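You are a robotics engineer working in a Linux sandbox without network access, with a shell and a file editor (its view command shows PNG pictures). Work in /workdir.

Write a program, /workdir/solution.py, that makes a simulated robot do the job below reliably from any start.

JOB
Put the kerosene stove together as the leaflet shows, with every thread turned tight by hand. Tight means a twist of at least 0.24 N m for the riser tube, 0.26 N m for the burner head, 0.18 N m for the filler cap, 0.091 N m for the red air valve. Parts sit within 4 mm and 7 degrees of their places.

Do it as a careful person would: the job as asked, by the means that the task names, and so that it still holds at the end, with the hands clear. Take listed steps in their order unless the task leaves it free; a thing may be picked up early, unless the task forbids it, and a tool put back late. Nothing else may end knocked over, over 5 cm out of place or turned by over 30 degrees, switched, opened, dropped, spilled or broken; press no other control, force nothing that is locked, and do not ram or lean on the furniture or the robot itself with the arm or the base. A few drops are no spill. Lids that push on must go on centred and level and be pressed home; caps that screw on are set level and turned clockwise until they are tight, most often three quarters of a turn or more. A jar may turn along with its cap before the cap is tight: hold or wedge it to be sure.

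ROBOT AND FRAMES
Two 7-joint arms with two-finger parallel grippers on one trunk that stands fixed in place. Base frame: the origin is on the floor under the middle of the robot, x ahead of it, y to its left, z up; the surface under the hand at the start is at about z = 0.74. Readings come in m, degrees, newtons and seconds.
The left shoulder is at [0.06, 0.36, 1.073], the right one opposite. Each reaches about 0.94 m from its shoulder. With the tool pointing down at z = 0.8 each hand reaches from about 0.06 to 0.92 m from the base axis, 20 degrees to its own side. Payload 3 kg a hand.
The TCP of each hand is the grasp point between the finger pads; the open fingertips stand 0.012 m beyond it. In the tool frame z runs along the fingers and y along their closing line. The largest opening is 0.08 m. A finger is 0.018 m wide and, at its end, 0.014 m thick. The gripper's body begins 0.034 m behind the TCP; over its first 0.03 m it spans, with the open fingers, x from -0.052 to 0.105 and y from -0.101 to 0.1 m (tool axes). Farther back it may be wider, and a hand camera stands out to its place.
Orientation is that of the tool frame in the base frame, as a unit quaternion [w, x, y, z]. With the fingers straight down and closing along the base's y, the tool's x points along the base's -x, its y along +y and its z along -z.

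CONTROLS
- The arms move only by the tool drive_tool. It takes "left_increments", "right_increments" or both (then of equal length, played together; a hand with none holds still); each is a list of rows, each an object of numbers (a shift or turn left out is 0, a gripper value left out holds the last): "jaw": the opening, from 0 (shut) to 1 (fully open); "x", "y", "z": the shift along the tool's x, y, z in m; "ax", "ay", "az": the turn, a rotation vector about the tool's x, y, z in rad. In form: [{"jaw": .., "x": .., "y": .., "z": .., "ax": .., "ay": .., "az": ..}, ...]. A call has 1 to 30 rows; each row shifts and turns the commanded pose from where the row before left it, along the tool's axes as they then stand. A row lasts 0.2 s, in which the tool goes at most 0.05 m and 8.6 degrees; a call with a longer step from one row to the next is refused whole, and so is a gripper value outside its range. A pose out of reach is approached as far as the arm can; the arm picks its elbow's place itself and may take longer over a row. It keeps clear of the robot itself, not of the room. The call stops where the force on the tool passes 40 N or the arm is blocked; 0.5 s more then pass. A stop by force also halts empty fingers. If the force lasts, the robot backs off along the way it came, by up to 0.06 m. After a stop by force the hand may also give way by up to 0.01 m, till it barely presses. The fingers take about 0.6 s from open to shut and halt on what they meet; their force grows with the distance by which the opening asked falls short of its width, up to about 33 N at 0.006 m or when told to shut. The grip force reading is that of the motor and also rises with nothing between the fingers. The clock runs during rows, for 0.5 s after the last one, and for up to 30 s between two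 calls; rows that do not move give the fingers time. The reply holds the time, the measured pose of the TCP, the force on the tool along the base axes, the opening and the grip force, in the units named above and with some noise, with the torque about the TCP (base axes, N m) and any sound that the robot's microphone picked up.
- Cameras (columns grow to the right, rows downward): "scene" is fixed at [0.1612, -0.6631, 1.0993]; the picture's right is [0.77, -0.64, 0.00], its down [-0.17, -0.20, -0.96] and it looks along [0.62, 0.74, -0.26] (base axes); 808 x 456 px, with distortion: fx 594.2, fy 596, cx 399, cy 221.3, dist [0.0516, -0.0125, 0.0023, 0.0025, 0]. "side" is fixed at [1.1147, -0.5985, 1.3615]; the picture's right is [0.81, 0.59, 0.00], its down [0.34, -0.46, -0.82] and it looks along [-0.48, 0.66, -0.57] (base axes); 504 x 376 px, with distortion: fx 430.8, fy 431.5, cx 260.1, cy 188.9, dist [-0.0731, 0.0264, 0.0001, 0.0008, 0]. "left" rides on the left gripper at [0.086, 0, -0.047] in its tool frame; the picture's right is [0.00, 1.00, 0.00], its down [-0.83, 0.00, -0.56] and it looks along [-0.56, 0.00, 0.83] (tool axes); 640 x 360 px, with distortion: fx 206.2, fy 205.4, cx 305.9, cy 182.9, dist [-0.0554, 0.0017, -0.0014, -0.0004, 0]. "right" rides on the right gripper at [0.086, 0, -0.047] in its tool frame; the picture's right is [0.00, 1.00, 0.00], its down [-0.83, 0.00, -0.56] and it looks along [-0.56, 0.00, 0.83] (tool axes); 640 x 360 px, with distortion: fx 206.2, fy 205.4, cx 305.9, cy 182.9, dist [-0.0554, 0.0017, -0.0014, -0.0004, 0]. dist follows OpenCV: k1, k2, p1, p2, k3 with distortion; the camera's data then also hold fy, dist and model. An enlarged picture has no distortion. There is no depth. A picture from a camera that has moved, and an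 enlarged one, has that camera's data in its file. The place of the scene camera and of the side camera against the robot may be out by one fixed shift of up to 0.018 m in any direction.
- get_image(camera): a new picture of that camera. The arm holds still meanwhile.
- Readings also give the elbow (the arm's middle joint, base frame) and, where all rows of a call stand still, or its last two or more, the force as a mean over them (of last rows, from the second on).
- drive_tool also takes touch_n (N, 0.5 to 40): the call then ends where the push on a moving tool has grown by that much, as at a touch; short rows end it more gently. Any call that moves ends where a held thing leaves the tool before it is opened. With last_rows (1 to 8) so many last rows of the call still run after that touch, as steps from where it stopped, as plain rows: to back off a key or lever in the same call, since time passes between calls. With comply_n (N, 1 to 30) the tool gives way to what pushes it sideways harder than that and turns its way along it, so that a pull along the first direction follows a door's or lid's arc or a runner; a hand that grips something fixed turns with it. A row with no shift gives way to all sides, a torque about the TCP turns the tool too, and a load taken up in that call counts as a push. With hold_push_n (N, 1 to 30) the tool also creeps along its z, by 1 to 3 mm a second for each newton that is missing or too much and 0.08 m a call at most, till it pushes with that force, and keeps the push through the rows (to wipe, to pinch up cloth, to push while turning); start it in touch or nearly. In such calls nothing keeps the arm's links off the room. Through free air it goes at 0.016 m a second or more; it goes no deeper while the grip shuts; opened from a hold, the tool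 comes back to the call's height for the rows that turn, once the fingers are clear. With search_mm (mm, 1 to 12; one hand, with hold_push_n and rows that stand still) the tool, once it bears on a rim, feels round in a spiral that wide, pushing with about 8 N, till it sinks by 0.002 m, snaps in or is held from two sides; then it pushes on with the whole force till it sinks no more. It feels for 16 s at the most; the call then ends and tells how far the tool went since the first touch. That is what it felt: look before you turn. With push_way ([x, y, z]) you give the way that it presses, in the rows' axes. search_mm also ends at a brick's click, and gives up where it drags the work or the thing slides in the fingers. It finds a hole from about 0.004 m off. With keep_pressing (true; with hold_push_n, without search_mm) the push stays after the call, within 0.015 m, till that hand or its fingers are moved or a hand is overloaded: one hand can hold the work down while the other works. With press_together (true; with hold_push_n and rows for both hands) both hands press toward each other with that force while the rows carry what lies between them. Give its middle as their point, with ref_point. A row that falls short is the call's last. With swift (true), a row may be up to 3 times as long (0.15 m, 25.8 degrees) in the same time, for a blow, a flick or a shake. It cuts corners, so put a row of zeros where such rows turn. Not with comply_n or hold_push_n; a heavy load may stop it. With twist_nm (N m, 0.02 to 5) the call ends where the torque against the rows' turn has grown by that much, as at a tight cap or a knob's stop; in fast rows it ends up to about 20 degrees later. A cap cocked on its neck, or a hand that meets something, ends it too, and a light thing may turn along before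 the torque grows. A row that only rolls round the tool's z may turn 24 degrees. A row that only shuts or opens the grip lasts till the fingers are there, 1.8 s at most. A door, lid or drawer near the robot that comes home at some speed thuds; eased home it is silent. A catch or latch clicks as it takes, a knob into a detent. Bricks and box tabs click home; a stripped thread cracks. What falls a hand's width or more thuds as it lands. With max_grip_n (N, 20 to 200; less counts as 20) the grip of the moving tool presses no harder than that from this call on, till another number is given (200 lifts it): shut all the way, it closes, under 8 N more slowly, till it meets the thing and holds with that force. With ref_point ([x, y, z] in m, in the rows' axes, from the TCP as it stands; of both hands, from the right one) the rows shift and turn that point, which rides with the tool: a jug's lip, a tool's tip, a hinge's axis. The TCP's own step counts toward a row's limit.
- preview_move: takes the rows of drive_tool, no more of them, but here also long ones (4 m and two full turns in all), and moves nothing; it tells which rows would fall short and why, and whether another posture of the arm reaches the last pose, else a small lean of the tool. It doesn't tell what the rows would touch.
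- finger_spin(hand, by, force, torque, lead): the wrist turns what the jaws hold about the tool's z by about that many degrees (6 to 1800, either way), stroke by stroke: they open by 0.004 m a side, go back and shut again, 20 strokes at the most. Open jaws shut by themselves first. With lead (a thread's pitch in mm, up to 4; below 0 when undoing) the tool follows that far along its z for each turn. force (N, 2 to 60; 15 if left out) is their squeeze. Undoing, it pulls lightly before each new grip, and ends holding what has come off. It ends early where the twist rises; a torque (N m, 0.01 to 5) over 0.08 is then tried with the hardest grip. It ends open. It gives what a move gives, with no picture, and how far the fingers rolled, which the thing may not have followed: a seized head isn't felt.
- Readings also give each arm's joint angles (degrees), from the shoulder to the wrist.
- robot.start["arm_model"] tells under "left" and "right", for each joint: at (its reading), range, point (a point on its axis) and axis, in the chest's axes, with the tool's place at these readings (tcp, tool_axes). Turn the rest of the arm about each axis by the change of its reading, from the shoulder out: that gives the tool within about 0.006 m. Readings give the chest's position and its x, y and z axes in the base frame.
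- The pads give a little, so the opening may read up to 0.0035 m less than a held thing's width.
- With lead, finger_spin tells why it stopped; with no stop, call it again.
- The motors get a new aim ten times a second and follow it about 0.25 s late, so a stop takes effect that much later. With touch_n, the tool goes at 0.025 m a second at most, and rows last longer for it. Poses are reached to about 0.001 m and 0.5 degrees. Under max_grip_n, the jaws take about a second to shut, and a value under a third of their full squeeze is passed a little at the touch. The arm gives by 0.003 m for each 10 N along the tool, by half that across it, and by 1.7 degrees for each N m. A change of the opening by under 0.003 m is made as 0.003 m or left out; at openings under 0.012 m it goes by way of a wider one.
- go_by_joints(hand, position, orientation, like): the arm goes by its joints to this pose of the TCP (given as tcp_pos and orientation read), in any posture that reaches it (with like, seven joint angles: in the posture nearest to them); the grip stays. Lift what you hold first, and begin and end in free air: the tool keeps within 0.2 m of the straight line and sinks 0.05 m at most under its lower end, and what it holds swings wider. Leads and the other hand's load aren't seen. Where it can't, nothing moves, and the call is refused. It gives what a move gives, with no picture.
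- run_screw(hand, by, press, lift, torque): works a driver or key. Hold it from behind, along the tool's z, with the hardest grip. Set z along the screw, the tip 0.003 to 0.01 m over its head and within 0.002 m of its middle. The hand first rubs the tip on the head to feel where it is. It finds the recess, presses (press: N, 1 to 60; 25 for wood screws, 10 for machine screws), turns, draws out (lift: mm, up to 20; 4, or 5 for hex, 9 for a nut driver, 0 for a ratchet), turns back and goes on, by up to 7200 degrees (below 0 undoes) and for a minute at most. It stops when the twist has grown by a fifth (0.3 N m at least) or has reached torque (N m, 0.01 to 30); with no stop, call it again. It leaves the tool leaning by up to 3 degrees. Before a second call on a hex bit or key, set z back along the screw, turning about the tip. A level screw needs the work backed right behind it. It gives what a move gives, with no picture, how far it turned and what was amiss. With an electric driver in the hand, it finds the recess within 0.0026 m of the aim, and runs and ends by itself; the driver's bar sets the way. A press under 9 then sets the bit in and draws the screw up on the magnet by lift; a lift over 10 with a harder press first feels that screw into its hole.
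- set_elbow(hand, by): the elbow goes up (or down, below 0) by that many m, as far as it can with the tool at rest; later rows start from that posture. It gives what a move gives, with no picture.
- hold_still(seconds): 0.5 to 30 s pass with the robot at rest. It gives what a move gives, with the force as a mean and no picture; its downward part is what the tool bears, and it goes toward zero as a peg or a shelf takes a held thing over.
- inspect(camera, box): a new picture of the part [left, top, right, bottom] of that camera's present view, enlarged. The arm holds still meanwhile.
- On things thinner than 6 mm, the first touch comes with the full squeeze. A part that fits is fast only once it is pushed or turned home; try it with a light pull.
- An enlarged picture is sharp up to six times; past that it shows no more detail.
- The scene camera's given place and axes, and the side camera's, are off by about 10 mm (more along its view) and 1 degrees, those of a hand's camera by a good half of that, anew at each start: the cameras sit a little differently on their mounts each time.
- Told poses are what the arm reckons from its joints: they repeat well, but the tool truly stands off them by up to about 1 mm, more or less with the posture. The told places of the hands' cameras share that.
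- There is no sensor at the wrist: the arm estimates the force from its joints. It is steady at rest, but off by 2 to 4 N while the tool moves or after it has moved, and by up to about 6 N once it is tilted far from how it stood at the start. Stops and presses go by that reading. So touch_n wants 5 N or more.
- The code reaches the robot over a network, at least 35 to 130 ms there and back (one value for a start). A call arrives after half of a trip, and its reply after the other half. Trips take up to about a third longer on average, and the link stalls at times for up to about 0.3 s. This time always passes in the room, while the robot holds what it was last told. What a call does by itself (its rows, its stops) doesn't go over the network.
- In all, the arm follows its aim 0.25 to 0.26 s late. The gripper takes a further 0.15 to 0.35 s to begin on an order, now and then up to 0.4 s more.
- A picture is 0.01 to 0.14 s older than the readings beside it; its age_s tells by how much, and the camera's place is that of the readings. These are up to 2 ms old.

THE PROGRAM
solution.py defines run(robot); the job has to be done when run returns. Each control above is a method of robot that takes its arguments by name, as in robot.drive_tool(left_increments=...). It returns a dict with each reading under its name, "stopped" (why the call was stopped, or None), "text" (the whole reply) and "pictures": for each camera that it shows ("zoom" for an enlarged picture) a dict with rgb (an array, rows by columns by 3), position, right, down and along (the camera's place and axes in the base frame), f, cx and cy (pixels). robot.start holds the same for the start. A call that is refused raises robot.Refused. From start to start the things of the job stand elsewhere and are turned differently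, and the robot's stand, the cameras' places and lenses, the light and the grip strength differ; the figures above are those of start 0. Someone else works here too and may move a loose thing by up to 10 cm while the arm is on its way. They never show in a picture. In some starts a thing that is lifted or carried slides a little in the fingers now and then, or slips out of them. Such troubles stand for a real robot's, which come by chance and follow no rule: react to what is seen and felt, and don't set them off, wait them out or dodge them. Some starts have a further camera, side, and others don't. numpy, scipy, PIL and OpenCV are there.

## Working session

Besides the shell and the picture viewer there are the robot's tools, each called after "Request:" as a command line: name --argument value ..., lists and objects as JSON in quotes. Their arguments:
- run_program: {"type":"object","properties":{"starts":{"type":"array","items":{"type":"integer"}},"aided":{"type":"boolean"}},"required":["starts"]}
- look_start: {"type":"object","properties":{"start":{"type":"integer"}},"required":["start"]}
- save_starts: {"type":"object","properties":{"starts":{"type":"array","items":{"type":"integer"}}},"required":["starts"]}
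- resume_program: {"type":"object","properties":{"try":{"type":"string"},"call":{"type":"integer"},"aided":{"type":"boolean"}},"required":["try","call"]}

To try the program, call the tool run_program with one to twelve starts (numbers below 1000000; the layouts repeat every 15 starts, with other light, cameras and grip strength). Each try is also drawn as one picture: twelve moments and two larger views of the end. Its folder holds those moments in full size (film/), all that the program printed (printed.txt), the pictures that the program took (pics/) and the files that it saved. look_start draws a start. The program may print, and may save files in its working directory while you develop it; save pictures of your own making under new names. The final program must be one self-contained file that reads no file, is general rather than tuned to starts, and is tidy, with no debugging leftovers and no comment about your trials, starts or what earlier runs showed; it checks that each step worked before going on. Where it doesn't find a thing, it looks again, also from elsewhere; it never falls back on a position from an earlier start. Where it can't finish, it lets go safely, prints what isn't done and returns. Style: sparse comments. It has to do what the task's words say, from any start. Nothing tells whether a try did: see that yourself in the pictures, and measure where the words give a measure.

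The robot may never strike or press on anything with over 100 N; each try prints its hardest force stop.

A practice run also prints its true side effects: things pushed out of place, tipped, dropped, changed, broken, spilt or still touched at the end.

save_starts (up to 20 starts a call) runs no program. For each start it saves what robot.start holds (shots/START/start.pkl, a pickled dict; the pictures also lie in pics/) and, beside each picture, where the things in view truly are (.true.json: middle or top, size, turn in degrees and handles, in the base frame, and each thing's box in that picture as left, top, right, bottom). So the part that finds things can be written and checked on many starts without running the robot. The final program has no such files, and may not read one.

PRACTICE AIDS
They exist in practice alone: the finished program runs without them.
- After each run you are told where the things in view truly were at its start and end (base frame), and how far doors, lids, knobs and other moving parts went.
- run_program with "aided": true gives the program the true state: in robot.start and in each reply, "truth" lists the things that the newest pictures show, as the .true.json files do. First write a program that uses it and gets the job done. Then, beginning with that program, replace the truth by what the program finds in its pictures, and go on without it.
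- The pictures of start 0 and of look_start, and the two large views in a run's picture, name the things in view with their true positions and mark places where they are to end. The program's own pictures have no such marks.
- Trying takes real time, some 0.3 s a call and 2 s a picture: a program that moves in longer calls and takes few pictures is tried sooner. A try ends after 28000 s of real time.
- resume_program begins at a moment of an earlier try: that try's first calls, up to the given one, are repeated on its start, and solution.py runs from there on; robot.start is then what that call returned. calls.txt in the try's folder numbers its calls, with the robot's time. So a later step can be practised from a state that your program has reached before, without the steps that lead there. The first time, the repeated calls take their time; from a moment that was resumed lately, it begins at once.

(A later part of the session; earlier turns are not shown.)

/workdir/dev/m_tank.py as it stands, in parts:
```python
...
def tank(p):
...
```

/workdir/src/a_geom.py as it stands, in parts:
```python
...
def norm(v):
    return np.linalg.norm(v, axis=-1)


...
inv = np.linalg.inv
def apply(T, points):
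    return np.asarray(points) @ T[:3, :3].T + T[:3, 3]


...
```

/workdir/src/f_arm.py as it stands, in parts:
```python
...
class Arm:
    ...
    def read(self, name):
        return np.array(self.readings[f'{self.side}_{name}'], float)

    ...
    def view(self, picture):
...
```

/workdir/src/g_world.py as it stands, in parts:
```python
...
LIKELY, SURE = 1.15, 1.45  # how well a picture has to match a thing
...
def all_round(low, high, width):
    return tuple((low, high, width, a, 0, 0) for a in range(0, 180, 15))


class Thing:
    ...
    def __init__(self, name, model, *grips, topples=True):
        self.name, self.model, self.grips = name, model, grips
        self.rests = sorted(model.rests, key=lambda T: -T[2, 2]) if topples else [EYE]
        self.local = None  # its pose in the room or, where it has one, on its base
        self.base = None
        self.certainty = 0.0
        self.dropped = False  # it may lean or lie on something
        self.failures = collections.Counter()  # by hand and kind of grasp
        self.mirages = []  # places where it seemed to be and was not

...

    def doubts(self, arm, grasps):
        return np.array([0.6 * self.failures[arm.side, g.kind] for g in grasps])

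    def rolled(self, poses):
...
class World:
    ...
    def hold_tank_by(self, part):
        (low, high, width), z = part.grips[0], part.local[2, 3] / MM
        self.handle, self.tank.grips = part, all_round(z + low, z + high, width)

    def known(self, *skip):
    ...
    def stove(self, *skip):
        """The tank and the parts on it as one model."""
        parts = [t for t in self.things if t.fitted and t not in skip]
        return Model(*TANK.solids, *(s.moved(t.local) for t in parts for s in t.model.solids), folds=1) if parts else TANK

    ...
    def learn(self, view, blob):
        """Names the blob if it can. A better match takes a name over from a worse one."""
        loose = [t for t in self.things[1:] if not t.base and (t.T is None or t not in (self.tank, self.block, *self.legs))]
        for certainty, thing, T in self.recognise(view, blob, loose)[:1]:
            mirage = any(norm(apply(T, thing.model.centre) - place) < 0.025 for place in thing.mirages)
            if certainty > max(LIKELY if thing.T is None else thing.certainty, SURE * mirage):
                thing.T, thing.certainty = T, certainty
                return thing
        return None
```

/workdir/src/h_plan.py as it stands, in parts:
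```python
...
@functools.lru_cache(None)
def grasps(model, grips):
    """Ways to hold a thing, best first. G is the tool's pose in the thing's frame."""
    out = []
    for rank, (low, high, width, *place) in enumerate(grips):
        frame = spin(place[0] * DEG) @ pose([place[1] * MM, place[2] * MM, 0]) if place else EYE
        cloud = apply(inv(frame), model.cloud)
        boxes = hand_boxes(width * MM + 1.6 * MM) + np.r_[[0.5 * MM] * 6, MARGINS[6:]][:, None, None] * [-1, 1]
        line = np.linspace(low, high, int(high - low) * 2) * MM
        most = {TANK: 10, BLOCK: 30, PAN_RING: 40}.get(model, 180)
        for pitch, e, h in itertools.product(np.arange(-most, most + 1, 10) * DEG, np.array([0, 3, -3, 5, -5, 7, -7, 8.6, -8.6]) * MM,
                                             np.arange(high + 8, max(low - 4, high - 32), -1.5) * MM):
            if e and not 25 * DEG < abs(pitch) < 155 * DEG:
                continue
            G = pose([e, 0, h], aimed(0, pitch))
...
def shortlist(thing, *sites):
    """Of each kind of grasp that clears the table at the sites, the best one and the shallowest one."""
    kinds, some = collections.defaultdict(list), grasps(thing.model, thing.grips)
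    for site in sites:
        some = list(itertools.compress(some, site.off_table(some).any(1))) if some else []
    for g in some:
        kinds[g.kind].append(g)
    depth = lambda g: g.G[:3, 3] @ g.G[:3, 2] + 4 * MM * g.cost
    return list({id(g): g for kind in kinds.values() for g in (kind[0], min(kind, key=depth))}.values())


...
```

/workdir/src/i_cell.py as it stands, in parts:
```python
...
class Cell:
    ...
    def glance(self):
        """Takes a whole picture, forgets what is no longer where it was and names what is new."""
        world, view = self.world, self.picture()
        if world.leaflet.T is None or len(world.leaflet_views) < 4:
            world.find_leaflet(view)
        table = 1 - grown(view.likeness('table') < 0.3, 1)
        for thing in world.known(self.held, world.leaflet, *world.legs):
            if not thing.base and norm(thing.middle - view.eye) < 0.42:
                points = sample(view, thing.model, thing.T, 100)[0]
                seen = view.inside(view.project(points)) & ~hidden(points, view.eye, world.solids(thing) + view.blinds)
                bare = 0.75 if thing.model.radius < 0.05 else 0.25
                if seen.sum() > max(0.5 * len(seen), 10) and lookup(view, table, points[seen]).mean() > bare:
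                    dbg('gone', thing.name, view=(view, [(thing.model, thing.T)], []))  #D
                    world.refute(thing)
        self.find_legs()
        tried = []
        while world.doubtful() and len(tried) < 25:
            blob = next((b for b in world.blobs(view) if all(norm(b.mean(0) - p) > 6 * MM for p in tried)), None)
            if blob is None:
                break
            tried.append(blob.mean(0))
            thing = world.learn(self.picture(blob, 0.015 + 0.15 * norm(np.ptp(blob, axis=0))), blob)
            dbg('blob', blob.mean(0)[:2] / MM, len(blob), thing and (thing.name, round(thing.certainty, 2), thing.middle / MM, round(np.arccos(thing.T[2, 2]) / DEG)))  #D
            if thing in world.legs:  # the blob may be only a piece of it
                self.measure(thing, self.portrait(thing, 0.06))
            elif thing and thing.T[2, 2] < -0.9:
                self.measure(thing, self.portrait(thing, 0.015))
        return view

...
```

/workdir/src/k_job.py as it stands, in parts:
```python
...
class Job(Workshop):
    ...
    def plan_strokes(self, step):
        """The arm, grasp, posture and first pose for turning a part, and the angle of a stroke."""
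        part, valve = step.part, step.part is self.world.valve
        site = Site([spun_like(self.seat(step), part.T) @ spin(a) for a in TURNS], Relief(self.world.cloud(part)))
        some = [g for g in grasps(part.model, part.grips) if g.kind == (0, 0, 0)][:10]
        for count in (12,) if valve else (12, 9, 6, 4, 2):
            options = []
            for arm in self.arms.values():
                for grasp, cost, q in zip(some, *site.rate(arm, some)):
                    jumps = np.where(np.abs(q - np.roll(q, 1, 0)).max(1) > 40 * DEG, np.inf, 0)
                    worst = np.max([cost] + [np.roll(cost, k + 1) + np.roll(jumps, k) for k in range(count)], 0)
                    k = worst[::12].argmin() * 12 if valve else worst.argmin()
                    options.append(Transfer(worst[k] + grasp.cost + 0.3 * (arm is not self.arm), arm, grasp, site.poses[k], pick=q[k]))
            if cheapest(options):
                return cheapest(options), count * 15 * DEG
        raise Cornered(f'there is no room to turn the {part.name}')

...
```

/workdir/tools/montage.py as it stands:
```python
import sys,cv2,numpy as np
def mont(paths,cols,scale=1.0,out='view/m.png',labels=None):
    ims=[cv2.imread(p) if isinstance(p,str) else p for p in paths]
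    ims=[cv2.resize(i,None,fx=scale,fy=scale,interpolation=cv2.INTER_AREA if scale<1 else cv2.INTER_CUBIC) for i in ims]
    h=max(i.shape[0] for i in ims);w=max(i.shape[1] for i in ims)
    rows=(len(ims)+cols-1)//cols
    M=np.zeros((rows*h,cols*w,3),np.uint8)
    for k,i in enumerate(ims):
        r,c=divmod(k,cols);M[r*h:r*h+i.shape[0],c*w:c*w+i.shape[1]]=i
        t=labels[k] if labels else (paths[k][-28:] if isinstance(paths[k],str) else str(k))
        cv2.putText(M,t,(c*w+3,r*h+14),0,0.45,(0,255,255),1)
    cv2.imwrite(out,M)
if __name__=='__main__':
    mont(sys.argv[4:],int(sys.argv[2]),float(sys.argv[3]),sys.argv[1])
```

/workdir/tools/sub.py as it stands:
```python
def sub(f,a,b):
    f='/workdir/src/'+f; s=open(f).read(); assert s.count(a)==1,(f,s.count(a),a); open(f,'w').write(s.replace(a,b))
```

```bash
cd /workdir && grep -n "burner" runs/035_start106/log.txt | cut -c1-220 | head -60
```

```text
14:#34 34s/114 blob [878.56 -166.01] 548 ('burner head', 1.65, ([866.24, -149.53, 769.22]), 0) 
242:#654 1103s/1468 CHECKPOINT carry_out burner head 
243:#654 1103s/1468 make way burner head ['block'] 
252:#677 1142s/1510 take burner head right 1.34 pitch -20 [1.09 0. 49.01] lean 20 20 goal [671.62 -20.62 861.83] 0 
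253:#685 1155s/1521 measure burner head 0.64 0.9 [-4.89 2.13 0.44] [861.36 -147.37 740.46] [v77]
256:#696 1171s/1531 MISHAP the grip on the burner head failed 
257:#696 1171s/1532 take burner head right 1.17 pitch -10 [0.56 0. 47.65] lean 10 10 goal [671.62 -20.62 861.83] 0 
258:#701 1175s/1536 gone burner head [v78]
259:#702 1175s/1539 blob [915.22 -62.15] 4525 ('burner head', 1.72, ([913.64, -73.6 , 765.28]), 137) 
262:#709 1188s/1549 measure burner head 0.56 0.83 [1.6 -0.79 0.04] [903.19 -91.03 787.17] [v79]
263:#709 1188s/1552 MISHAP the burner head cannot be reached 
264:#715 1196s/1560 blob [926.34 -71.91] 482 ('burner head', 1.76, ([916.42, -74.04, 764.82]), 137) 
265:#721 1211s/1573 explore burner head 0.71 [1. 0.85] 1 False [914.62 -73.39 765.19] [0.4 0.56 -0.73] [(914, -74, 765, 137)] [v80]
267:#721 1211s/1573 measure burner head 0.71 0.84 [-1.8 0.65 0.37] [902.74 -90.06 787.13] [v81]
268:#721 1211s/1578 MISHAP the burner head cannot be reached 
269:#727 1223s/1589 blob [926.13 -72.05] 474 ('burner head', 1.77, ([916.69, -73.86, 764.38]), 137) 
270:#733 1238s/1602 explore burner head 0.7 [1. 0.85] 0 False [914.55 -73.23 765.54] [0.4 0.56 -0.73] [(914, -74, 765, 137)] [v82]
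272:#733 1238s/1602 measure burner head 0.7 0.86 [-2.07 0.71 1.06] [902.72 -89.8 787.37] [v83]
273:#733 1238s/1604 MISHAP the burner head cannot be reached 
274:#739 1250s/1613 blob [926.38 -72.12] 479 ('burner head', 1.76, ([916.51, -73.96, 764.67]), 137) 
275:#745 1264s/1628 explore burner head 0.71 [1. 0.85] 1 False [914.57 -73.32 765.55] [0.4 0.56 -0.73] [(914, -74, 765, 137)] [v84]
277:#745 1264s/1628 measure burner head 0.71 0.85 [-1.87 0.71 0.79] [902.75 -89.92 787.39] [v85]
278:#745 1264s/1631 MISHAP the burner head cannot be reached 
279:#751 1277s/1641 blob [926.18 -72.51] 473 ('burner head', 1.75, ([916.73, -74.05, 764.76]), 137) 
280:#757 1291s/1654 explore burner head 0.71 [1. 0.86] 0 False [914.39 -73.41 765.74] [0.4 0.56 -0.73] [(914, -74, 765, 137)] [v86]
282:#757 1291s/1655 measure burner head 0.71 0.85 [-2.27 0.72 0.88] [902.56 -89.98 787.58] [v87]
283:#757 1291s/1657 MISHAP the burner head cannot be reached 
285:#762 1302s/1665 blob [926.08 -72.23] 477 ('burner head', 1.75, ([916.3 , -73.97, 764.72]), 137) 
```

```bash
cd /workdir && grep -n "inner flame cap\|MISHAP" runs/035_start110/log.txt | cut -c1-200 | head -50
```

```text
23:#51 62s/192 blob [806.24 -162.44] 85 ('inner flame cap', 1.65, ([807.22, -161.35, 746.26]), 0) 
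35:#85 146s/289 MISHAP the filler cap slipped out of the fingers 
67:#177 333s/504 MISHAP the strainer slipped out of the fingers 
82:#207 393s/564 MISHAP the strainer slipped out of the fingers 
110:#270 498s/665 MISHAP the filler cap slipped out of the fingers 
295:#761 1330s/1757 gone inner flame cap [v84]
296:#761 1330s/1757 MISHAP something on the table has moved 
297:#773 1343s/1767 blob [806.24 -164.05] 45 ('inner flame cap', 1.68, ([807.7 , -162.36, 746.93]), 0) 
299:#779 1362s/1779 gone inner flame cap [v85]
300:#779 1362s/1779 MISHAP something on the table has moved 
301:#791 1376s/1791 blob [806.96 -163.93] 46 ('inner flame cap', 1.67, ([807.88, -162.15, 747.51]), 0) 
303:#797 1396s/1804 gone inner flame cap [v86]
304:#797 1396s/1804 MISHAP something on the table has moved 
305:#809 1407s/1815 blob [806.35 -164.34] 46 ('inner flame cap', 1.68, ([807.82, -162.25, 747.43]), 0) 
307:#815 1426s/1827 gone inner flame cap [v87]
308:#815 1426s/1827 MISHAP something on the table has moved 
309:#826 1438s/1836 blob [806.47 -164.52] 46 ('inner flame cap', 1.66, ([807.57, -162.36, 747.55]), 0) 
311:#832 1457s/1850 gone inner flame cap [v88]
312:#832 1457s/1850 MISHAP something on the table has moved 
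313:#843 1471s/1862 blob [806.48 -164.79] 54 ('inner flame cap', 1.68, ([807.91, -162.71, 747.01]), 0) 
315:#849 1490s/1874 gone inner flame cap [v89]
316:#849 1490s/1874 MISHAP something on the table has moved 
317:#861 1502s/1885 blob [806.38 -164.91] 44 ('inner flame cap', 1.64, ([807.41, -162.14, 747.81]), 0) 
319:#867 1520s/1898 gone inner flame cap [v90]
320:#867 1520s/1898 MISHAP something on the table has moved 
```

```bash
cd /workdir && sed -n 238,262p runs/035_start106/log.txt | cut -c1-260; grep -n "^69[0-9]\|^68[5-9]" runs/035_start106/calls.txt | cut -c1-300; python3 tools/montage.py view/m.png 3 1 runs/035_start106/v/77.jpg runs/035_start106/v/78.jpg runs/035_start106/v/79.jpg; ls runs/035_start106
```

```text
#647 1092s/1451 above [0.27 0.73 -0.14] [1.7 1.4 -0.7] 
#649 1098s/1461 inserted 0.1 [0.7 0.42 0.06] [1.9 -0.6 -0.3] 
#654 1103s/1468 fitted spirit cup 0.6 0.76 [0.73 0.74 -0.31] 0.2 [v74]
#654 1103s/1468 CHECKPOINT return_block 
#654 1103s/1468 CHECKPOINT carry_out burner head 
#654 1103s/1468 make way burner head ['block'] 
#654 1103s/1470 shift block [811.14 -314.52] [856.14 -344.52] -15 [] 
#654 1103s/1470 take block right 0.96 pitch 10 [60.56 -0. 19.65] lean 10 10 goal [856.14 -344.52 740. ] 0 
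#662 1120s/1484 measure block 0.71 0.83 [-1.3 -0.25 0.92] [809.84 -314.68 740.6 ] [v75]
#666 1126s/1489 at grasp [-0.1 0.22 0.18] [2.3 -0.1 -0.9] 
#667 1128s/1491 gripped 60.0 60.0 27.5 [2. -0.9 0.4] 
#670 1132s/1498 lifted -0.25051927393826556 [1.8 0.2 -2.2] 
#671 1135s/1502 dragged [-0.31 -0.47 1.24] [2.2 -0.5 -1.2] 
#677 1142s/1510 measure block 0.73 0.85 [0.91 0.18 0.59] [856.97 -344.86 740.59] [v76]
#677 1142s/1510 take burner head right 1.34 pitch -20 [1.09 0. 49.01] lean 20 20 goal [671.62 -20.62 861.83] 0 
#685 1155s/1521 measure burner head 0.64 0.9 [-4.89 2.13 0.44] [861.36 -147.37 740.46] [v77]
#688 1160s/1524 at grasp [-0.65 0.56 -0.3 ] [1.8 0.3 -0.5] 
#693 1167s/1529 gripped 0.0 47.1 22.2 [2.2 -0.4 0.3] 
#696 1171s/1531 MISHAP the grip on the burner head failed 
#696 1171s/1532 take burner head right 1.17 pitch -10 [0.56 0. 47.65] lean 10 10 goal [671.62 -20.62 861.83] 0 
#701 1175s/1536 gone burner head [v78]
#702 1175s/1539 blob [915.22 -62.15] 4525 ('burner head', 1.72, ([913.64, -73.6 , 765.28]), 137) 
#702 1175s/1539 MISHAP something on the table has moved 
#709 1188s/1549 rivals [0.56, 0.56] [9.95 9.95] 
#709 1188s/1549 measure burner head 0.56 0.83 [1.6 -0.79 0.04] [903.19 -91.03 787.17] [v79]
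685:685 1155.6 s inspect
686:686 1157.2 s drive_tool
687:687 1158.4 s drive_tool
688:688 1160.5 s drive_tool
689:689 1161.7 s drive_tool
690:690 1163.0 s drive_tool
691:691 1164.2 s drive_tool
692:692 1165.4 s drive_tool
693:693 1166.7 s drive_tool
694:694 1168.1 s drive_tool
695:695 1169.2 s drive_tool
696:696 1170.8 s drive_tool
697:697 1172.5 s go_by_joints
698:698 1173.3 s go_by_joints
699:699 1174.2 s drive_tool
calls.txt
ck
film
film.png
log.txt
pics
printed.txt
solution.py
v
```

View /workdir/view/m.png

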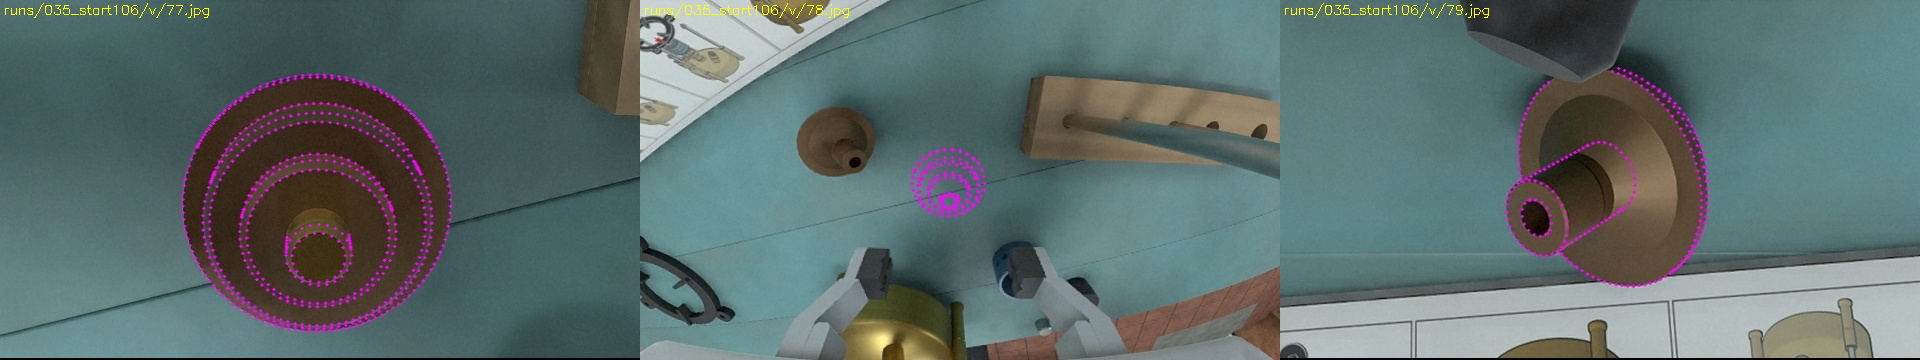

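```bash
cd /workdir && for f in runs/03[2-5]_*/log.txt; do grep -A5 "take burner head" $f | grep "take burner\|measure burner\|at grasp\|gripped" | cut -d' ' -f3- | cut -c1-100 | paste -sd'|' | sed "s#^#$(basename $(dirname $f)) #" | sed 's/take burner head/\n   /g; s/goal [^|]*|/|/g; s/measure burner head//g' ; done | grep -v "^03" | cut -c1-210 | head -70; cat src/f_arm.py | sed -n 1,163p
```

```text
    right 3.01 pitch -40 [2.06 0. 49.95] lean 40 40 | 0.59 0.93 [-1.96 1.35 1.77] [955.53 -390. 740.51] [v4]|at grasp [0.61 0.61 0.41] [0.2 1.2 0.5] |gripped 46.0 47.1 30.2 [1.7 -0.5 -1.7] |
    left 0.57 pitch 0 [0. 0. 46.2] lean 0 0 | 0.55 0.84 [-1.04 -0.72 0.3 ] [718.82 74.33 740.54] [v90]|at grasp [-0.13 -0.18 -0.76] [-0.6 -0.9 -1.1] |gripped 46.2 47.1 30.3 [0.5 -0.7 -1. ] 
    right 0.69 pitch 0 [0. 0. 46.2] lean 0 0 | 0.71 0.9 [-1.72 1.28 1.25] [744.22 -299.38 740.62] [v75]|at grasp [-0.64 -0.09 -0.34] [1.7 -0.9 0.4] |gripped 46.2 47.1 35.6 [1.2 0.5 0.3] 
    right 2.17 pitch -70 [6.01 0. 47.09] lean 19 70 | 0.58 0.89 [-2.12 2.13 0.15] [855.04 -318.93 747.93] [v77]|at grasp [0.84 -0.16 0.92] [-1.3 -1.1 2.8] |gripped 45.6 47.1 36.7 [-0.1 -1. 2.6] 
    right 0.62 pitch 0 [0. 0. 46.2] lean 0 0 | 0.57 0.81 [-1.24 0.93 1.31] [640.01 -363.21 740.48] [v84]|at grasp [-0.75 0.6 0.07] [0.2 0.1 0.2] |gripped 45.8 47.1 29.0 [0. 0. 0.1] 
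    right 1.08 pitch 10 [-0.56 0. 47.65] lean 10 10 | 0.54 0.9 [-0.46 1.69 1.49] [862.88 -146.41 740.62] [v87]|at grasp [-0.64 0.85 -0.59] [0.4 -0.2 0.8] |gripped 45.6 47.1 41.1 [0.2 0.8 0.3] 
    right 0.59 pitch 0 [0. 0. 46.2] lean 0 0 | 0.6 0.84 [1.09 0.87 3.01] [652.42 -227.97 741.19] [v75]|at grasp [0.29 0.46 0.02] [0.8 -0.2 -0.1] |gripped 45.8 47.1 32.5 [0.8 -0.5 0.9] 
    right 1.82 pitch -40 [2.06 0. 49.95] lean 40 40 | 0.69 0.9 [-4.7 -1.05 0.74] [899.13 -120.53 739.71] [v73]|at grasp [0.46 0.25 0.82] [0.6 2.8 2.2] |gripped 45.9 47.1 32.8 [-0.7 3.7 3.1] 
    left 3.68 pitch 40 [-2.06 0. 49.95] lean 40 40 | 0.52 0.74 [-1.49 -1.06 1.09] [881.59 1.63 739.18] [v9]|at grasp [0.01 -0.12 -0.48] [-0.6 2.8 -1.1] |gripped 45.9 47.1 43.0 [0.3 2.5 -0.7] |
    left 0.59 pitch 0 [0. 0. 46.2] lean 0 0 | 0.52 0.88 [0.33 0.07 0.08] [660.36 448.58 739.83] [v83]|at grasp [-0.4 -0.77 -0.37] [-0.9 -0.9 1.5] |gripped 45.8 47.1 42.9 [-0.2 0.3 -0.4] 
    right 0.57 pitch 0 [0. 0. 46.2] lean 2 0 | 0.47 0.86 [-1.15 2.52 0.86] [802.83 -479.6 741.01] [v82]|at grasp [-0.25 -0.62 -0.56] [0.1 -0.8 2.6] |gripped 45.9 47.1 34.3 [-1. -0.9 0.6] 
    right 0.57 pitch 0 [0. 0. 46.2] lean 0 0 | 0.44 0.83 [-1.24 1.53 1.41] [841.05 -356.06 740.56] [v74]|at grasp [-0.11 0.25 -0.07] [0. 2.6 0.3] |gripped 45.9 47.1 36.4 [-1.2 2.5 0.1] 
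    right 2.93 pitch 40 [-2.06 0. 49.95] lean 40 40 | 0.65 0.81 [-2.85 -1.82 0.52] [919.48 -111.26 740.2 ] [v15]|at grasp [-0.21 -0.32 -0.44] [-0.3 -0.8 1.6] |gripped 45.8 47.1 30.3 [-0.7 -0.3 2.7] |
    right 0.57 pitch 0 [0. 0. 46.2] lean 0 0 | 0.68 0.89 [-0.19 0.5 0.06] [781.51 -329.42 740.31] [v91]|at grasp [-0.55 0.05 -0.99] [-1.8 2. 2.9] |gripped 45.8 47.1 30.8 [-1.6 1.5 1.7] 
    right 2.2 pitch -20 [1.09 0. 49.01] lean 20 20 | 0.54 0.93 [-5.23 2.15 1.22] [867.94 -104.22 740.43] [v81]|at grasp [-0.46 -0.03 0.82] [-0.6 0.4 2. ] |gripped 45.8 47.1 39.4 [-0.1 1.3 1. ] 
    right 2.94 pitch -10 [0.56 0. 47.65] lean 10 10 | 0.58 0.9 [-1.22 0.72 0.96] [863.27 -146.66 741.01] [v86]|at grasp [-0.35 0.17 0.62] [0.7 2.4 1.5] |gripped 46.1 47.1 30.1 [2.6 1.2 1. ] 
    left 4.47 pitch -50 [2.45 0. 49.56] lean 50 50 | 0.81 0.9 [-2.17 0.87 -0.66] [881.62 2.89 739.37] [v9]|
    left 3.42 pitch 40 [-2.06 0. 49.95] lean 40 40 | 0.58 0.76 [0.72 0.13 -1.08] [882.39 2.95 738.95] [v18]|at grasp [-0.37 -0.43 0.07] [-0.2 0.8 -1.8] |gripped 45.9 47.1 34.9 [-0.1 0.9 -1.9] |
    left 0.57 pitch 0 [0. 0. 46.2] lean 0 0 | 0.62 0.72 [-0.37 -0.61 -0.25] [704.98 509.48 739.78] [v109]|at grasp [0.55 -0.08 1.42] [1. 0.5 0.9] |gripped 46.2 47.1 34.8 [0.1 0.7 1.8] 
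    right 0.57 pitch 0 [0. 0. 46.2] lean 0 0 | 0.59 0.85 [-2.02 2. -0.14] [840.71 -357.21 739.88] [v72]|at grasp [-0.49 0.1 0.19] [-0.9 -1.2 1.4] |gripped 45.9 47.1 37.0 [-1.5 -0.5 1.9] 
    right 1.18 pitch -10 [0.56 0. 47.65] lean 10 10 | 0.47 0.9 [-2.28 1.77 -0.67] [860.99 -146.16 739.35] [v77]|at grasp [-0.08 -1.08 -0.2 ] [0.9 0.2 -0.2] |gripped 46.2 47.1 41.7 [0.6 -0.4 1.1] 
    right 0.59 pitch 0 [0. 0. 46.2] lean 0 0 | 0.57 0.86 [-1.28 3.48 0.56] [651.06 -228.39 740.6 ] [v75]|at grasp [-0.02 0.72 0.28] [0. 0. -0.4] |gripped 45.8 47.1 29.8 [0.8 -2.9 -2.1] 
    right 2.75 pitch -40 [2.06 0. 49.95] lean 40 40 | 0.68 0.9 [-1.88 -0.18 0.06] [917.82 -111.62 740.11] [v15]|at grasp [0.34 -0.09 1.37] [-3.7 -1.3 1.2] |gripped 45.8 47.1 29.6 [-3.1 -0.4 -2.3] |
    right 0.57 pitch 0 [0. 0. 46.2] lean 0 0 | 0.56 0.86 [-0.35 -0.28 0.38] [780.31 -345.34 740.41] [v85]|at grasp [0.28 0.01 -0.34] [-1.6 -1.3 -0.4] |gripped 45.8 47.1 28.7 [-1.2 -1.4 -0.3] 
    right 4.08 pitch -60 [5.77 0. 49.1 ] lean 60 60 | 0.78 0.91 [-3.92 1.28 -0.37] [955.36 -390.66 739.65] [v4]|at grasp [-0.28 0.29 1.37] [-0.5 -0.5 -2.6] |gripped 45.9 47.1 27.9 [1.8 -1.7 -3. ] 
    right 2.17 pitch -70 [6.01 0. 47.09] lean 19 70 | 0.54 0.87 [-3.21 1.65 -0.97] [855. -317.91 746.96] [v71]|at grasp [-0.5 0.53 -0.33] [-1.1 2.5 -0.1] |gripped 45.9 47.1 30.4 [-2.8 2.2 -0.3] 
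    right 0.57 pitch 0 [0. 0. 46.2] lean 2 0 | 0.6 0.86 [-1.36 2.64 0.82] [804.72 -479.26 741.14] [v80]|at grasp [-0.31 0.26 -0.56] [0.1 -0.3 1.5] |gripped 45.8 47.1 27.0 [0. -0.4 0.7] 
    right 21.65 pitch 140 [-7.06 0. 25.05] lean 40 3 | 0.58 0.89 [-4.27 -1.5 1.48] [919.87 -111.37 802.79] [v15]|at grasp [0.14 -0.21 -0.51] [-3.3 -0.3 1.4] |gripped 56.5 58.2 31.1 [-3.3 -0.3 1.7] 
    left 3.62 pitch -40 [2.06 0. 49.95] lean 40 40 | 0.58 0.86 [-3.58 0.46 0.53] [904.8 73.82 740.59] [v6]|at grasp [0.21 -0.08 0.69] [0.4 0.6 1.2] |gripped 45.9 47.1 40.7 [-0.8 0.3 1.6] |
    left 0.57 pitch 0 [0. 0. 46.2] lean 0 0 | 0.49 0.88 [0.56 0.4 -0.18] [646.23 -104.9 740.36] [v98]|at grasp [0.12 0.04 -0.14] [-1.2 -0.7 1.3] |gripped 46.2 47.1 41.0 [-1.6 -0.6 1.7] 
    right 0.94 pitch 10 [-0.56 0. 47.65] lean 10 10 | 0.6 0.84 [0.07 2. 0.3 ] [719.15 -344.03 740.35] [v85]|at grasp [0.49 -0.83 0.15] [0.7 0.2 -0.2] |gripped 45.8 47.1 37.8 [1.2 1.5 0.8] 
    right 0.59 pitch 0 [0. 0. 46.2] lean 0 0 |
    right 0.59 pitch 0 [0. 0. 46.2] lean 0 0 |
    right 0.59 pitch 0 [0. 0. 46.2] lean 0 0 | 0.53 0.89 [3.42 0.8 0.47] [667.61 -347.4 740.49] [v72]|at grasp [-0.14 0.05 -0.04] [-0.2 1.8 2. ] |gripped 45.9 47.1 34.7 [-0.2 1.6 2. ] |
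    right 4.46 pitch 90 [-3.2 0. 32. ] lean 49 33 | 0.61 0.85 [3.61 1.56 1. ] [631.12 -333.76 788.2 ] [v74]|at grasp [0.43 -0.07 -0.32] [0.2 -0.1 1.4] |gripped 57.0 58.2 35.0 [-0.1 -0.1 1.4] |
    right 0.8 pitch 0 [0. 0. 46.2] lean 57 0 | 0.54 0.76 [-0.26 1.13 1.03] [651.58 -442.64 749.36] [v79]|at grasp [-0.03 0.13 -0.99] [3.5 0.1 4.8] |gripped 45.6 47.1 35.2 [3.3 0.7 2.9] |
    right 3.03 pitch 90 [-3.2 0. 43. ] lean 47 33 | 0.58 0.89 [3.16 0.86 1.12] [661.2 -576.89 788.27] [v81]|at grasp [0.55 1.14 0.15] [2.7 0.8 3.7] |gripped 45.9 47.1 35.7 [2.5 0.5 3.7] |
    right 0.68 pitch 0 [0. 0. 46.2] lean 57 0 | 0.53 0.8 [0.01 0.97 1.28] [653.78 -577.66 749.63] [v86]|at grasp [-0.31 0.37 -0.34] [4.2 1.2 4. ] |gripped 45.6 47.1 34.7 [4.3 1.1 4. ] 
    right 3.99 pitch -50 [2.45 0. 49.56] lean 50 50 | 0.66 0.93 [-2.87 1.77 0.21] [955.98 -389.87 740.25] [v4]|at grasp [0.8 0.76 1.11] [1.1 0.3 -0.2] |gripped 45.7 47.1 35.1 [1.8 1.2 0.8] |
    right 0.58 pitch 0 [0. 0. 46.2] lean 0 0 | 0.54 0.9 [0.52 -0.65 0.08] [720.03 74.52 740.39] [v92]|at grasp [-0.21 0.06 -0.73] [-1.4 -2.4 0.3] |gripped 46.1 47.1 35.3 [0.4 -3.1 0.2] 
    right 0.57 pitch 0 [0. 0. 46.2] lean 0 0 | 0.72 0.9 [-1.48 0.28 0.6 ] [742.4 -298.9 740.64] [v71]|at grasp [0.15 0.24 0.04] [1. -0.6 0.9] |gripped 46.1 47.1 43.3 [1.1 -0.3 0.7] 
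    right 3.16 pitch -70 [6.01 0. 47.09] lean 19 13 | 0.57 0.79 [-1.31 3.42 1.4 ] [855.19 -318.23 749.33] [v49]|at grasp [-0.43 -0.2 -0.43] [-0.5 1.9 -0.7] |gripped 45.7 47.1 30.9 [-1.1 2. -0.6] |
    right 0.98 pitch 10 [-0.56 0. 47.65] lean 48 10 | 0.58 0.83 [-0.69 -1.37 -0.62] [778.5 -380.57 749.05] [v86]|at grasp [0.15 -0.43 -0.71] [1.1 2.3 0.9] |gripped 46.1 47.1 31.5 [-0.1 1.5 0. ] 
    right 0.62 pitch 0 [0. 0. 46.2] lean 0 0 | 0.59 0.87 [-1.44 1.19 0.41] [640.67 -362.65 740.45] [v74]|at grasp [-0.26 -0.44 -0.08] [0.6 -0.5 0.7] |gripped 45.6 47.1 33.0 [0.4 0. 0.4] 
    right 1.34 pitch -20 [1.09 0. 49.01] lean 20 20 | 0.64 0.9 [-4.89 2.13 0.44] [861.36 -147.37 740.46] [v77]|at grasp [-0.65 0.56 -0.3 ] [1.8 0.3 -0.5] |gripped 0.0 47.1 22.2 [2.2 -0.4 0.3] |
    right 1.17 pitch -10 [0.56 0. 47.65] lean 10 10 | 0.56 0.83 [1.6 -0.79 0.04] [903.19 -91.03 787.17] [v79]
    right 0.59 pitch 0 [0. 0. 46.2] lean 0 0 | 0.6 0.85 [-0.02 2.34 0.13] [652.44 -228.02 740.16] [v72]|at grasp [0.28 -0.43 0.2 ] [-0.5 0.7 0.9] |gripped 45.5 47.1 44.0 [-0.1 0.3 0.8] 
    right 2.01 pitch 40 [-2.06 0. 49.95] lean 40 40 | 0.56 0.78 [0.24 0.3 0.04] [900.23 -119.99 740.06] [v75]|at grasp [0.3 -0.03 1.08] [0.9 -0.7 0.2] |gripped 45.8 47.1 35.7 [0.2 -1. -2.5] 
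    left 3.65 pitch 40 [-2.06 0. 49.95] lean 40 40 | 0.63 0.69 [-1.62 1.29 0.07] [881.89 4.92 740.1 ] [v3]|at grasp [0.13 -0.81 -0.02] [-1.8 -0.4 0.6] |gripped 46.0 47.1 44.8 [-1.1 -0.8 0.5] |
    left 0.57 pitch 0 [0. 0. 46.2] lean 0 0 | 0.51 0.83 [-0.08 -0.47 -0.08] [705.08 509.35 740.13] [v77]|at grasp [0.54 0.04 -0.31] [-0.5 0.2 0.7] |gripped 46.0 47.1 45.1 [-1. 0.3 0.7] 
    right 2.85 pitch 40 [-2.06 0. 49.95] lean 40 40 | 0.48 0.75 [-4.63 2.05 0.13] [917.76 -110.55 740.26] [v11]|at grasp [0.09 -0.04 0.87] [0.3 -3.6 1.9] |gripped 45.5 47.1 40.5 [-0.5 -3.5 1.3] |
    left 1.9 pitch 60 [-5.77 0. 47.6 ] lean 13 60 | 0.53 0.88 [-1. 0.37 0.11] [645.73 -78.46 747.62] [v94]|at grasp [0.46 -0.14 -0.93] [-0.6 -2.3 2.2] |gripped 45.7 47.1 41.0 [-0.2 -0.7 2.6] 


# ---------------------------------------------------------------- driving one arm

FULL_OPENING = 0.08


class Mishap(Exception):
    """A step did not go as planned and has to be thought out again."""


class Slip(Mishap):
    """The held thing has got away from the fingers."""


class Bump(Mishap):
    """The hand has met something where nothing should be."""


class Cornered(Mishap):
    """There is no room for the hand."""


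def rows_to(start, goal, length, turn=7 * DEG, about=np.zeros(3)):
    """Rows from start to goal. The point `about` (tool frame) goes straight."""
    w = rotvec(start[:3, :3].T @ goal[:3, :3])
    count = int(max((norm(apply(goal - start, about)) + norm(np.cross(w, about))) / length, norm(w) / turn)) + 1
    path = between(start, goal, count, about)
    return [dict(zip(('x', 'y', 'z', 'ax', 'ay', 'az'), map(float, [*(inv(p) @ q)[:3, 3], *w / count])))
            for p, q in zip(path, path[1:])]


def pause(count):
    return [{'x': 0.0}] * count


class Arm:
    def __init__(self, robot, readings, side):
        self.robot, self.readings, self.side = robot, readings, side
        chest = pose(readings['chest position'], np.array(readings['chest axes']).T)
        self.chain = Chain(readings['arm_model'][side], chest)
        self.lens = readings['pictures'][side]
        self.mount, self.still = MOUNT, False
        self.table_tone = np.array([4.6, -0.29, -0.03])
        self.offset = np.zeros(3)  # from the told place of the tool to the one that its pictures give
        told = inv(self.T) @ View(self.lens).T
        self.told = told if norm(apply(told - MOUNT, [0 * EZ, 0.1 * EZ])).max() > 2.3 * MM else MOUNT

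    def call(self, control, **arguments):
        try:
            reply = getattr(self.robot, control)(**arguments)
        except self.robot.Refused as refusal:
            raise Mishap(f'{control} was refused: {refusal}') from None
        self.readings.update(reply)
        self.still = control in ('get_image', 'inspect')
        return reply

    def read(self, name):
        return np.array(self.readings[f'{self.side}_{name}'], float)

    @property
    def T(self):
        return pose(self.read('tcp_pos') + self.offset, Rotation.from_quat(np.roll(self.read('orientation'), -1)).as_matrix())

    @property
    def q(self):
        return self.read('joint angles') * DEG

    @property
    def opening(self):
        return float(self.read('opening'))

    def drive(self, rows, **options):
        """Plays the rows; returns why they were stopped, if they were."""
        for k in range(0, len(rows), 30):
            stopped = self.call('drive_tool', **{f'{self.side}_increments': rows[k:k + 30]}, **options)['stopped']
            if stopped:
                return stopped
        return None

    def move(self, goal, length=0.03, turn=7 * DEG, about=np.zeros(3), wait=0, **options):
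        return self.drive(rows_to(self.T, goal, length, turn, about) + pause(wait), **options)

    def rest(self):
        if not self.still:
            self.drive(pause(3))

    def settle(self, goal, tolerance=0.3 * MM, about=np.zeros(3)):
        """Corrects the pose until the point `about` is where it should be."""
        for _ in range(4):
            if norm(apply(self.T, about) - apply(goal, about)) < tolerance and norm(rotvec(self.T[:3, :3].T @ goal[:3, :3])) < DEG:
                break
            self.move(goal, 0.01, about=about, wait=2)

    def go(self, goal, q):
        quaternion = np.roll(Rotation.from_matrix(goal[:3, :3]).as_quat(), 1)
        try:
            return self.call('go_by_joints', hand=self.side, position=(goal[:3, 3] - self.offset).tolist(),
                             orientation=quaternion.tolist(), like=(q / DEG).tolist())['stopped']
        except Mishap as refusal:
            dbg('REFUSED', refusal)  #D
            return self.trace(q)

    def trace(self, q):
        """Takes the tool along the way that the joints would take to q, at an even pace."""
        way = self.chain.forward(np.linspace(self.q, q, 9))[0]
        count = max(8 * norm(np.diff(way[:, :3, 3], axis=0)).max() / 0.03,
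                    8 * norm(rotvec(way[1:, :3, :3] @ way[:-1, :3, :3].transpose(0, 2, 1))).max() / (7 * DEG))
        way = self.chain.forward(np.linspace(self.q, q, int(count) + 2))[0]
        return self.drive([row for a, b in zip(way, way[1:]) for row in rows_to(a, b, 0.04, 8 * DEG)])

    def jaw(self, opening, **options):
        self.drive([{'jaw': float(np.clip(opening / FULL_OPENING, 0, 1))}], **options)

    def camera(self):
        whole = View(self.lens, self.mount)
        whole.T = self.T @ self.mount
        return whole

    def sees(self, point):
        whole = self.camera()
        return norm(point - whole.eye) < 0.48 and whole.inside(whole.project(point), 35)

    def picture(self, points=None, margin=0.0):
        """The whole view, or the part of it round the points."""
        if points is None:
            return self.view(self.call('get_image', camera=self.side)['pictures'][self.side])
        whole = self.camera()
        pixels = np.clip(whole.project(points), 0, whole.size)
        span = np.ptp(pixels, axis=0) + 2 * margin / whole.pixel_size(np.mean(points, 0))
        size = whole.size * np.clip((span / whole.size).max(), 1 / 6, 1)
        corner = np.clip((pixels.min(0) + pixels.max(0) - size) / 2, 0, whole.size - size)
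        box = [*map(float, corner), *map(float, corner + size)]
        return self.view(self.call('inspect', camera=self.side, box=box)['pictures']['zoom'])

    def view(self, picture):
        view = View(picture, self.mount, self.told)
        self.offset = view.tool[:3, 3] - self.read('tcp_pos')
        view.blinds = [(hand_in_view(round(self.opening, 4)), view.tool)]
        if 'dist' in picture and np.any(picture['dist']):
            teal = (view.tones[..., 1] < -0.16) & (np.abs(view.tones[..., 2] + 0.03) < 0.15)
            if teal.mean() > 0.08:
                self.table_tone = np.median(view.tones[teal], 0)
        view.table_tone = self.table_tone
        return view

    def calibrate(self):
        """Finds how the camera sits on the hand, from pictures of the fingers."""
        self.mount = MOUNT
        for opening, reach, sides in ((0.04, 12 * MM, [0]), (FULL_OPENING, 2 * MM, [-1, 1])):
            self.jaw(opening)
            self.drive(pause(2))
            model = fingers(opening)
            views = [self.picture(apply(self.T, model.cloud[model.cloud[:, 1] * s >= 0]), reach + 2 * MM) for s in sides]
            for view in views:
                view.T, view.blinds = self.mount, []
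            F, quality = locate(views, model, [EYE], np.array([1, 1, 2]) * reach, [reach] * 3 + [1.2 * DEG] * 3,
                                axes=MOUNT[:3, :3], tries=5)
            self.mount = inv(F) @ self.mount
        dbg('calibrated', self.side, round(quality, 2), (self.mount - MOUNT)[:3, 3] / MM, rotvec(self.mount[:3, :3] @ MOUNT[:3, :3].T) / DEG)  #D
        if quality < 0.3:
            self.move(turned(shifted(self.T, EZ * 0.03), EZ * 25 * DEG, self.T[:3, 3]))
            raise Mishap(f'the {self.side} fingers are not to be made out')
```

```bash
cd /workdir && cat > /tmp/e1.py <<'EOF'
exec(open('tools/sub.py').read())
sub('g_world.py', """        self.name, self.model, self.grips = name, model, grips
""", """        self.name, self.model, self.grips = name, model, grips
        self.shape = model  # what the fingers have to keep clear of
""")
sub('g_world.py', """    def doubts(self, arm, grasps):
        return np.array([0.6 * self.failures[arm.side, g.kind] for g in grasps])
""", """    @property
    def grasps(self):
        return grasps(self.model, self.grips, self.shape)

    def doubts(self, arm, some):
        return np.array([0.6 * self.failures[arm.side, g.kind] for g in some])

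    def missed_at(self, point):
        return any(norm(point - place) < 0.025 for place in self.mirages)
""")
sub('g_world.py', """        self.handle, self.tank.grips = part, all_round(z + low, z + high, width)
""", """        self.handle, self.tank.grips, self.tank.shape = part, all_round(z + low, z + high, width), self.stove()
""")
sub('g_world.py', """            mirage = any(norm(apply(T, thing.model.centre) - place) < 0.025 for place in thing.mirages)
            if certainty > max(LIKELY if thing.T is None else thing.certainty, SURE * mirage):
""", """            if certainty > max(LIKELY if thing.T is None else thing.certainty, SURE * thing.missed_at(apply(T, thing.model.centre))):
""")
sub('h_plan.py', "def grasps(model, grips):", "def grasps(model, grips, shape):")
sub('h_plan.py', "cloud = apply(inv(frame), model.cloud)", "cloud = apply(inv(frame), shape.cloud)")
sub('h_plan.py', "kinds, some = collections.defaultdict(list), grasps(thing.model, thing.grips)", "kinds, some = collections.defaultdict(list), thing.grasps")
sub('k_job.py', "for g in grasps(part.model, part.grips) if", "for g in part.grasps if")
sub('i_cell.py', """            if not thing.base and norm(thing.middle - view.eye) < 0.42:
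""", """            if not thing.base and norm(thing.middle - view.eye) < 0.42 and not thing.missed_at(thing.middle):
""")
EOF
python3 /tmp/e1.py; grep -n "grasps(" src/*.py dev/*.py | grep -v "^src/g_world\|def " | cut -c1-160; cat dev/t_job.py; ls runs/035_start106/ck
```

```text
dev/t_grasp.py:5:    t0=time.time(); g=grasps(t); print(t.name,len(g),round(time.time()-t0,1),[(round(x.cost,2),round(x.pitch/DEG),round(x.G[2,3]/MM,1),round(x.
dev/t_plan0.py:8:  for g in grasps(st.part)[:4]:
exec(open('/workdir/dev/offline.py').read())
LOG=[]
def dbg(*a,**k):
    if a[0] in('make way','shift','MISHAP'): LOG.append(' '.join(str(x.round().astype(int).tolist() if isinstance(x,np.ndarray) else x) for x in a).replace("'",''))
print=lambda *a,_p=print,**k: _p(*a,**k) if k else None
def goto(self,q):
    arm=self.arm; load=apply(self.grip,self.held.model.cloud) if self.held else np.zeros((1,3))
    route(arm,q,Relief(self.world.cloud(self.held)),load); put(arm,q)
def put(arm,q):
    T=arm.chain.forward(q[None])[0][0]; r=arm.readings
    r[f'{arm.side}_joint angles']=q/DEG; r[f'{arm.side}_tcp_pos']=T[:3,3]; r[f'{arm.side}_orientation']=np.roll(Rotation.from_matrix(T[:3,:3]).as_quat(),1)
def amove(arm,goal,*a,**k):
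    q,ok=arm.chain.follow(goal[None],arm.q[None]); put(arm,q[0])
Arm.move=amove; Arm.calibrate=lambda a:True
def jaw(arm,o): arm.readings[f'{arm.side}_opening']=o
Arm.jaw=jaw
def take(self,thing,tr):
    self.use(tr.arm); thing.T=tr.source; g=tr.source@tr.grasp.G
    self.reach(shifted(g,backing(g)*STAND_OFF),tr.pick); put(tr.arm,tr.pick); tr.arm.jaw(tr.grasp.width)
    thing.attach(None); self.held,self.grasp,self.width,self.grip=thing,tr.grasp,tr.grasp.width,inv(tr.grasp.G); self.last=tr
def release(self,T):
    self.arm.move(T@inv(self.grip)); self.held.T=T; self.held=None; self.arm.jaw(ajar(self.width)); self.arm.move(shifted(self.arm.T,backing(self.arm.T)*STAND_OFF))
def set_down(self,goal,near):
    t=self.held; self.reach(shifted(goal@inv(self.grip),EZ*.03),near); release(self,goal)
    rest=min(t.rests,key=lambda T:abs(np.arccos(T[2,2])-np.arccos(np.clip(t.T[2,2],-1,1))))
    up=unit(t.T[2,:3]*[1,1,0] if abs(rest[2,2])<.99 else EX)*norm(rest[2,:2])+EZ*rest[2,2]
    T=turned(t.T,swing(t.T[:3,:3]@up,EZ),t.T[:3,3]); t.T=pose([*T[:2,3],TABLE+rest[2,3]],T[:3,:3])
    LOG.append(f'relay {t.name} {self.arm.side[0]}{self.last.cost:.1f} to {goal[:2,3].round(2)} tilt {np.arccos(np.clip(goal[2,2],-1,1))/DEG:.0f}')
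def drag(self,thing,tr): self.take(thing,tr); release(self,tr.goal)
def place(self,step):
    tr=self.fetch(step); self.reach(tr.goal@lift(step.depth+.03)@inv(self.grip),tr.place); release(self,tr.goal@lift(-step.travel)); step.part.attach(self.world.tank)
    if tr.cost>1.5 or step.part.name=="air valve": LOG.append(f'({step.part.name} {tr.cost:.1f}/{tr.grasp.pitch/DEG:.0f})')
def tighten(self,step):
    p,s=self.plan_strokes(step); self.use(p.arm); self.reach(shifted(p.source@p.grasp.G,EZ*.045),p.pick)
    if s<3: LOG.append(f'({step.part.name} stroke {s/DEG:.0f})')
def nudge(self,part):
    t0=time.time(); p=self.plan_push(part)
    if not p: raise Mishap(f'no push {time.time()-t0:.0f}s')
    self.use(p.arm); p.arm.jaw(0); self.reach(shifted(p.source,backing(p.source)*STAND_OFF),p.pick)
    way=unit((p.goal-p.source)[:3,3]); tip=(p.source[:3,3]+p.source[:3,2]*8*MM)*[1,1,0]
    part.T=pushed(part,tip+.026*way,.06*way)[-1]; put(p.arm,p.pick); p.arm.move(shifted(p.goal,EZ*.07))
    LOG.append(f'nudge {p.arm.side[0]} from {(tip[:2]/MM).round()} way {heading(way)/DEG:.0f} lean {np.arccos(-p.source[2,2])/DEG:.0f} {time.time()-t0:.0f}s')
Workshop.nudge=nudge
Cell.withdraw=lambda s,w: s.arm.move(shifted(s.arm.T,w)); Cell.travel=goto; Cell.take=take; Cell.set_down=set_down; Cell.drag=drag; Job.place=place; Job.tighten=tighten; Cell.survey=lambda *a:None; Workshop.study_tank=lambda s:None; Job.check_fit=lambda *a:None; World.forget=lambda *a:None
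_p=Job.persist; Job.persist=lambda s,*a,tries=0:_p(s,*a,tries=2)
if __name__=='__main__':
  for n in map(int,sys.argv[1:]):
    job=make_job(n%15,n//15); t0=time.time(); LOG.clear()
    if n%15==6: job.world.tank.T=turned(job.world.tank.T,-EY*5*DEG,np.array([.551,0,.754]))
    job.work()
    print(n,'OK' if len(job.finished)==len(job.steps) else 'FAILED',round(time.time()-t0),'; '.join(LOG),flush=True)
0.pkl
132.pkl
14.pkl
172.pkl
204.pkl
291.pkl
327.pkl
431.pkl
475.pkl
515.pkl
54.pkl
617.pkl
654.pkl
7.pkl
757.pkl
783.pkl
```

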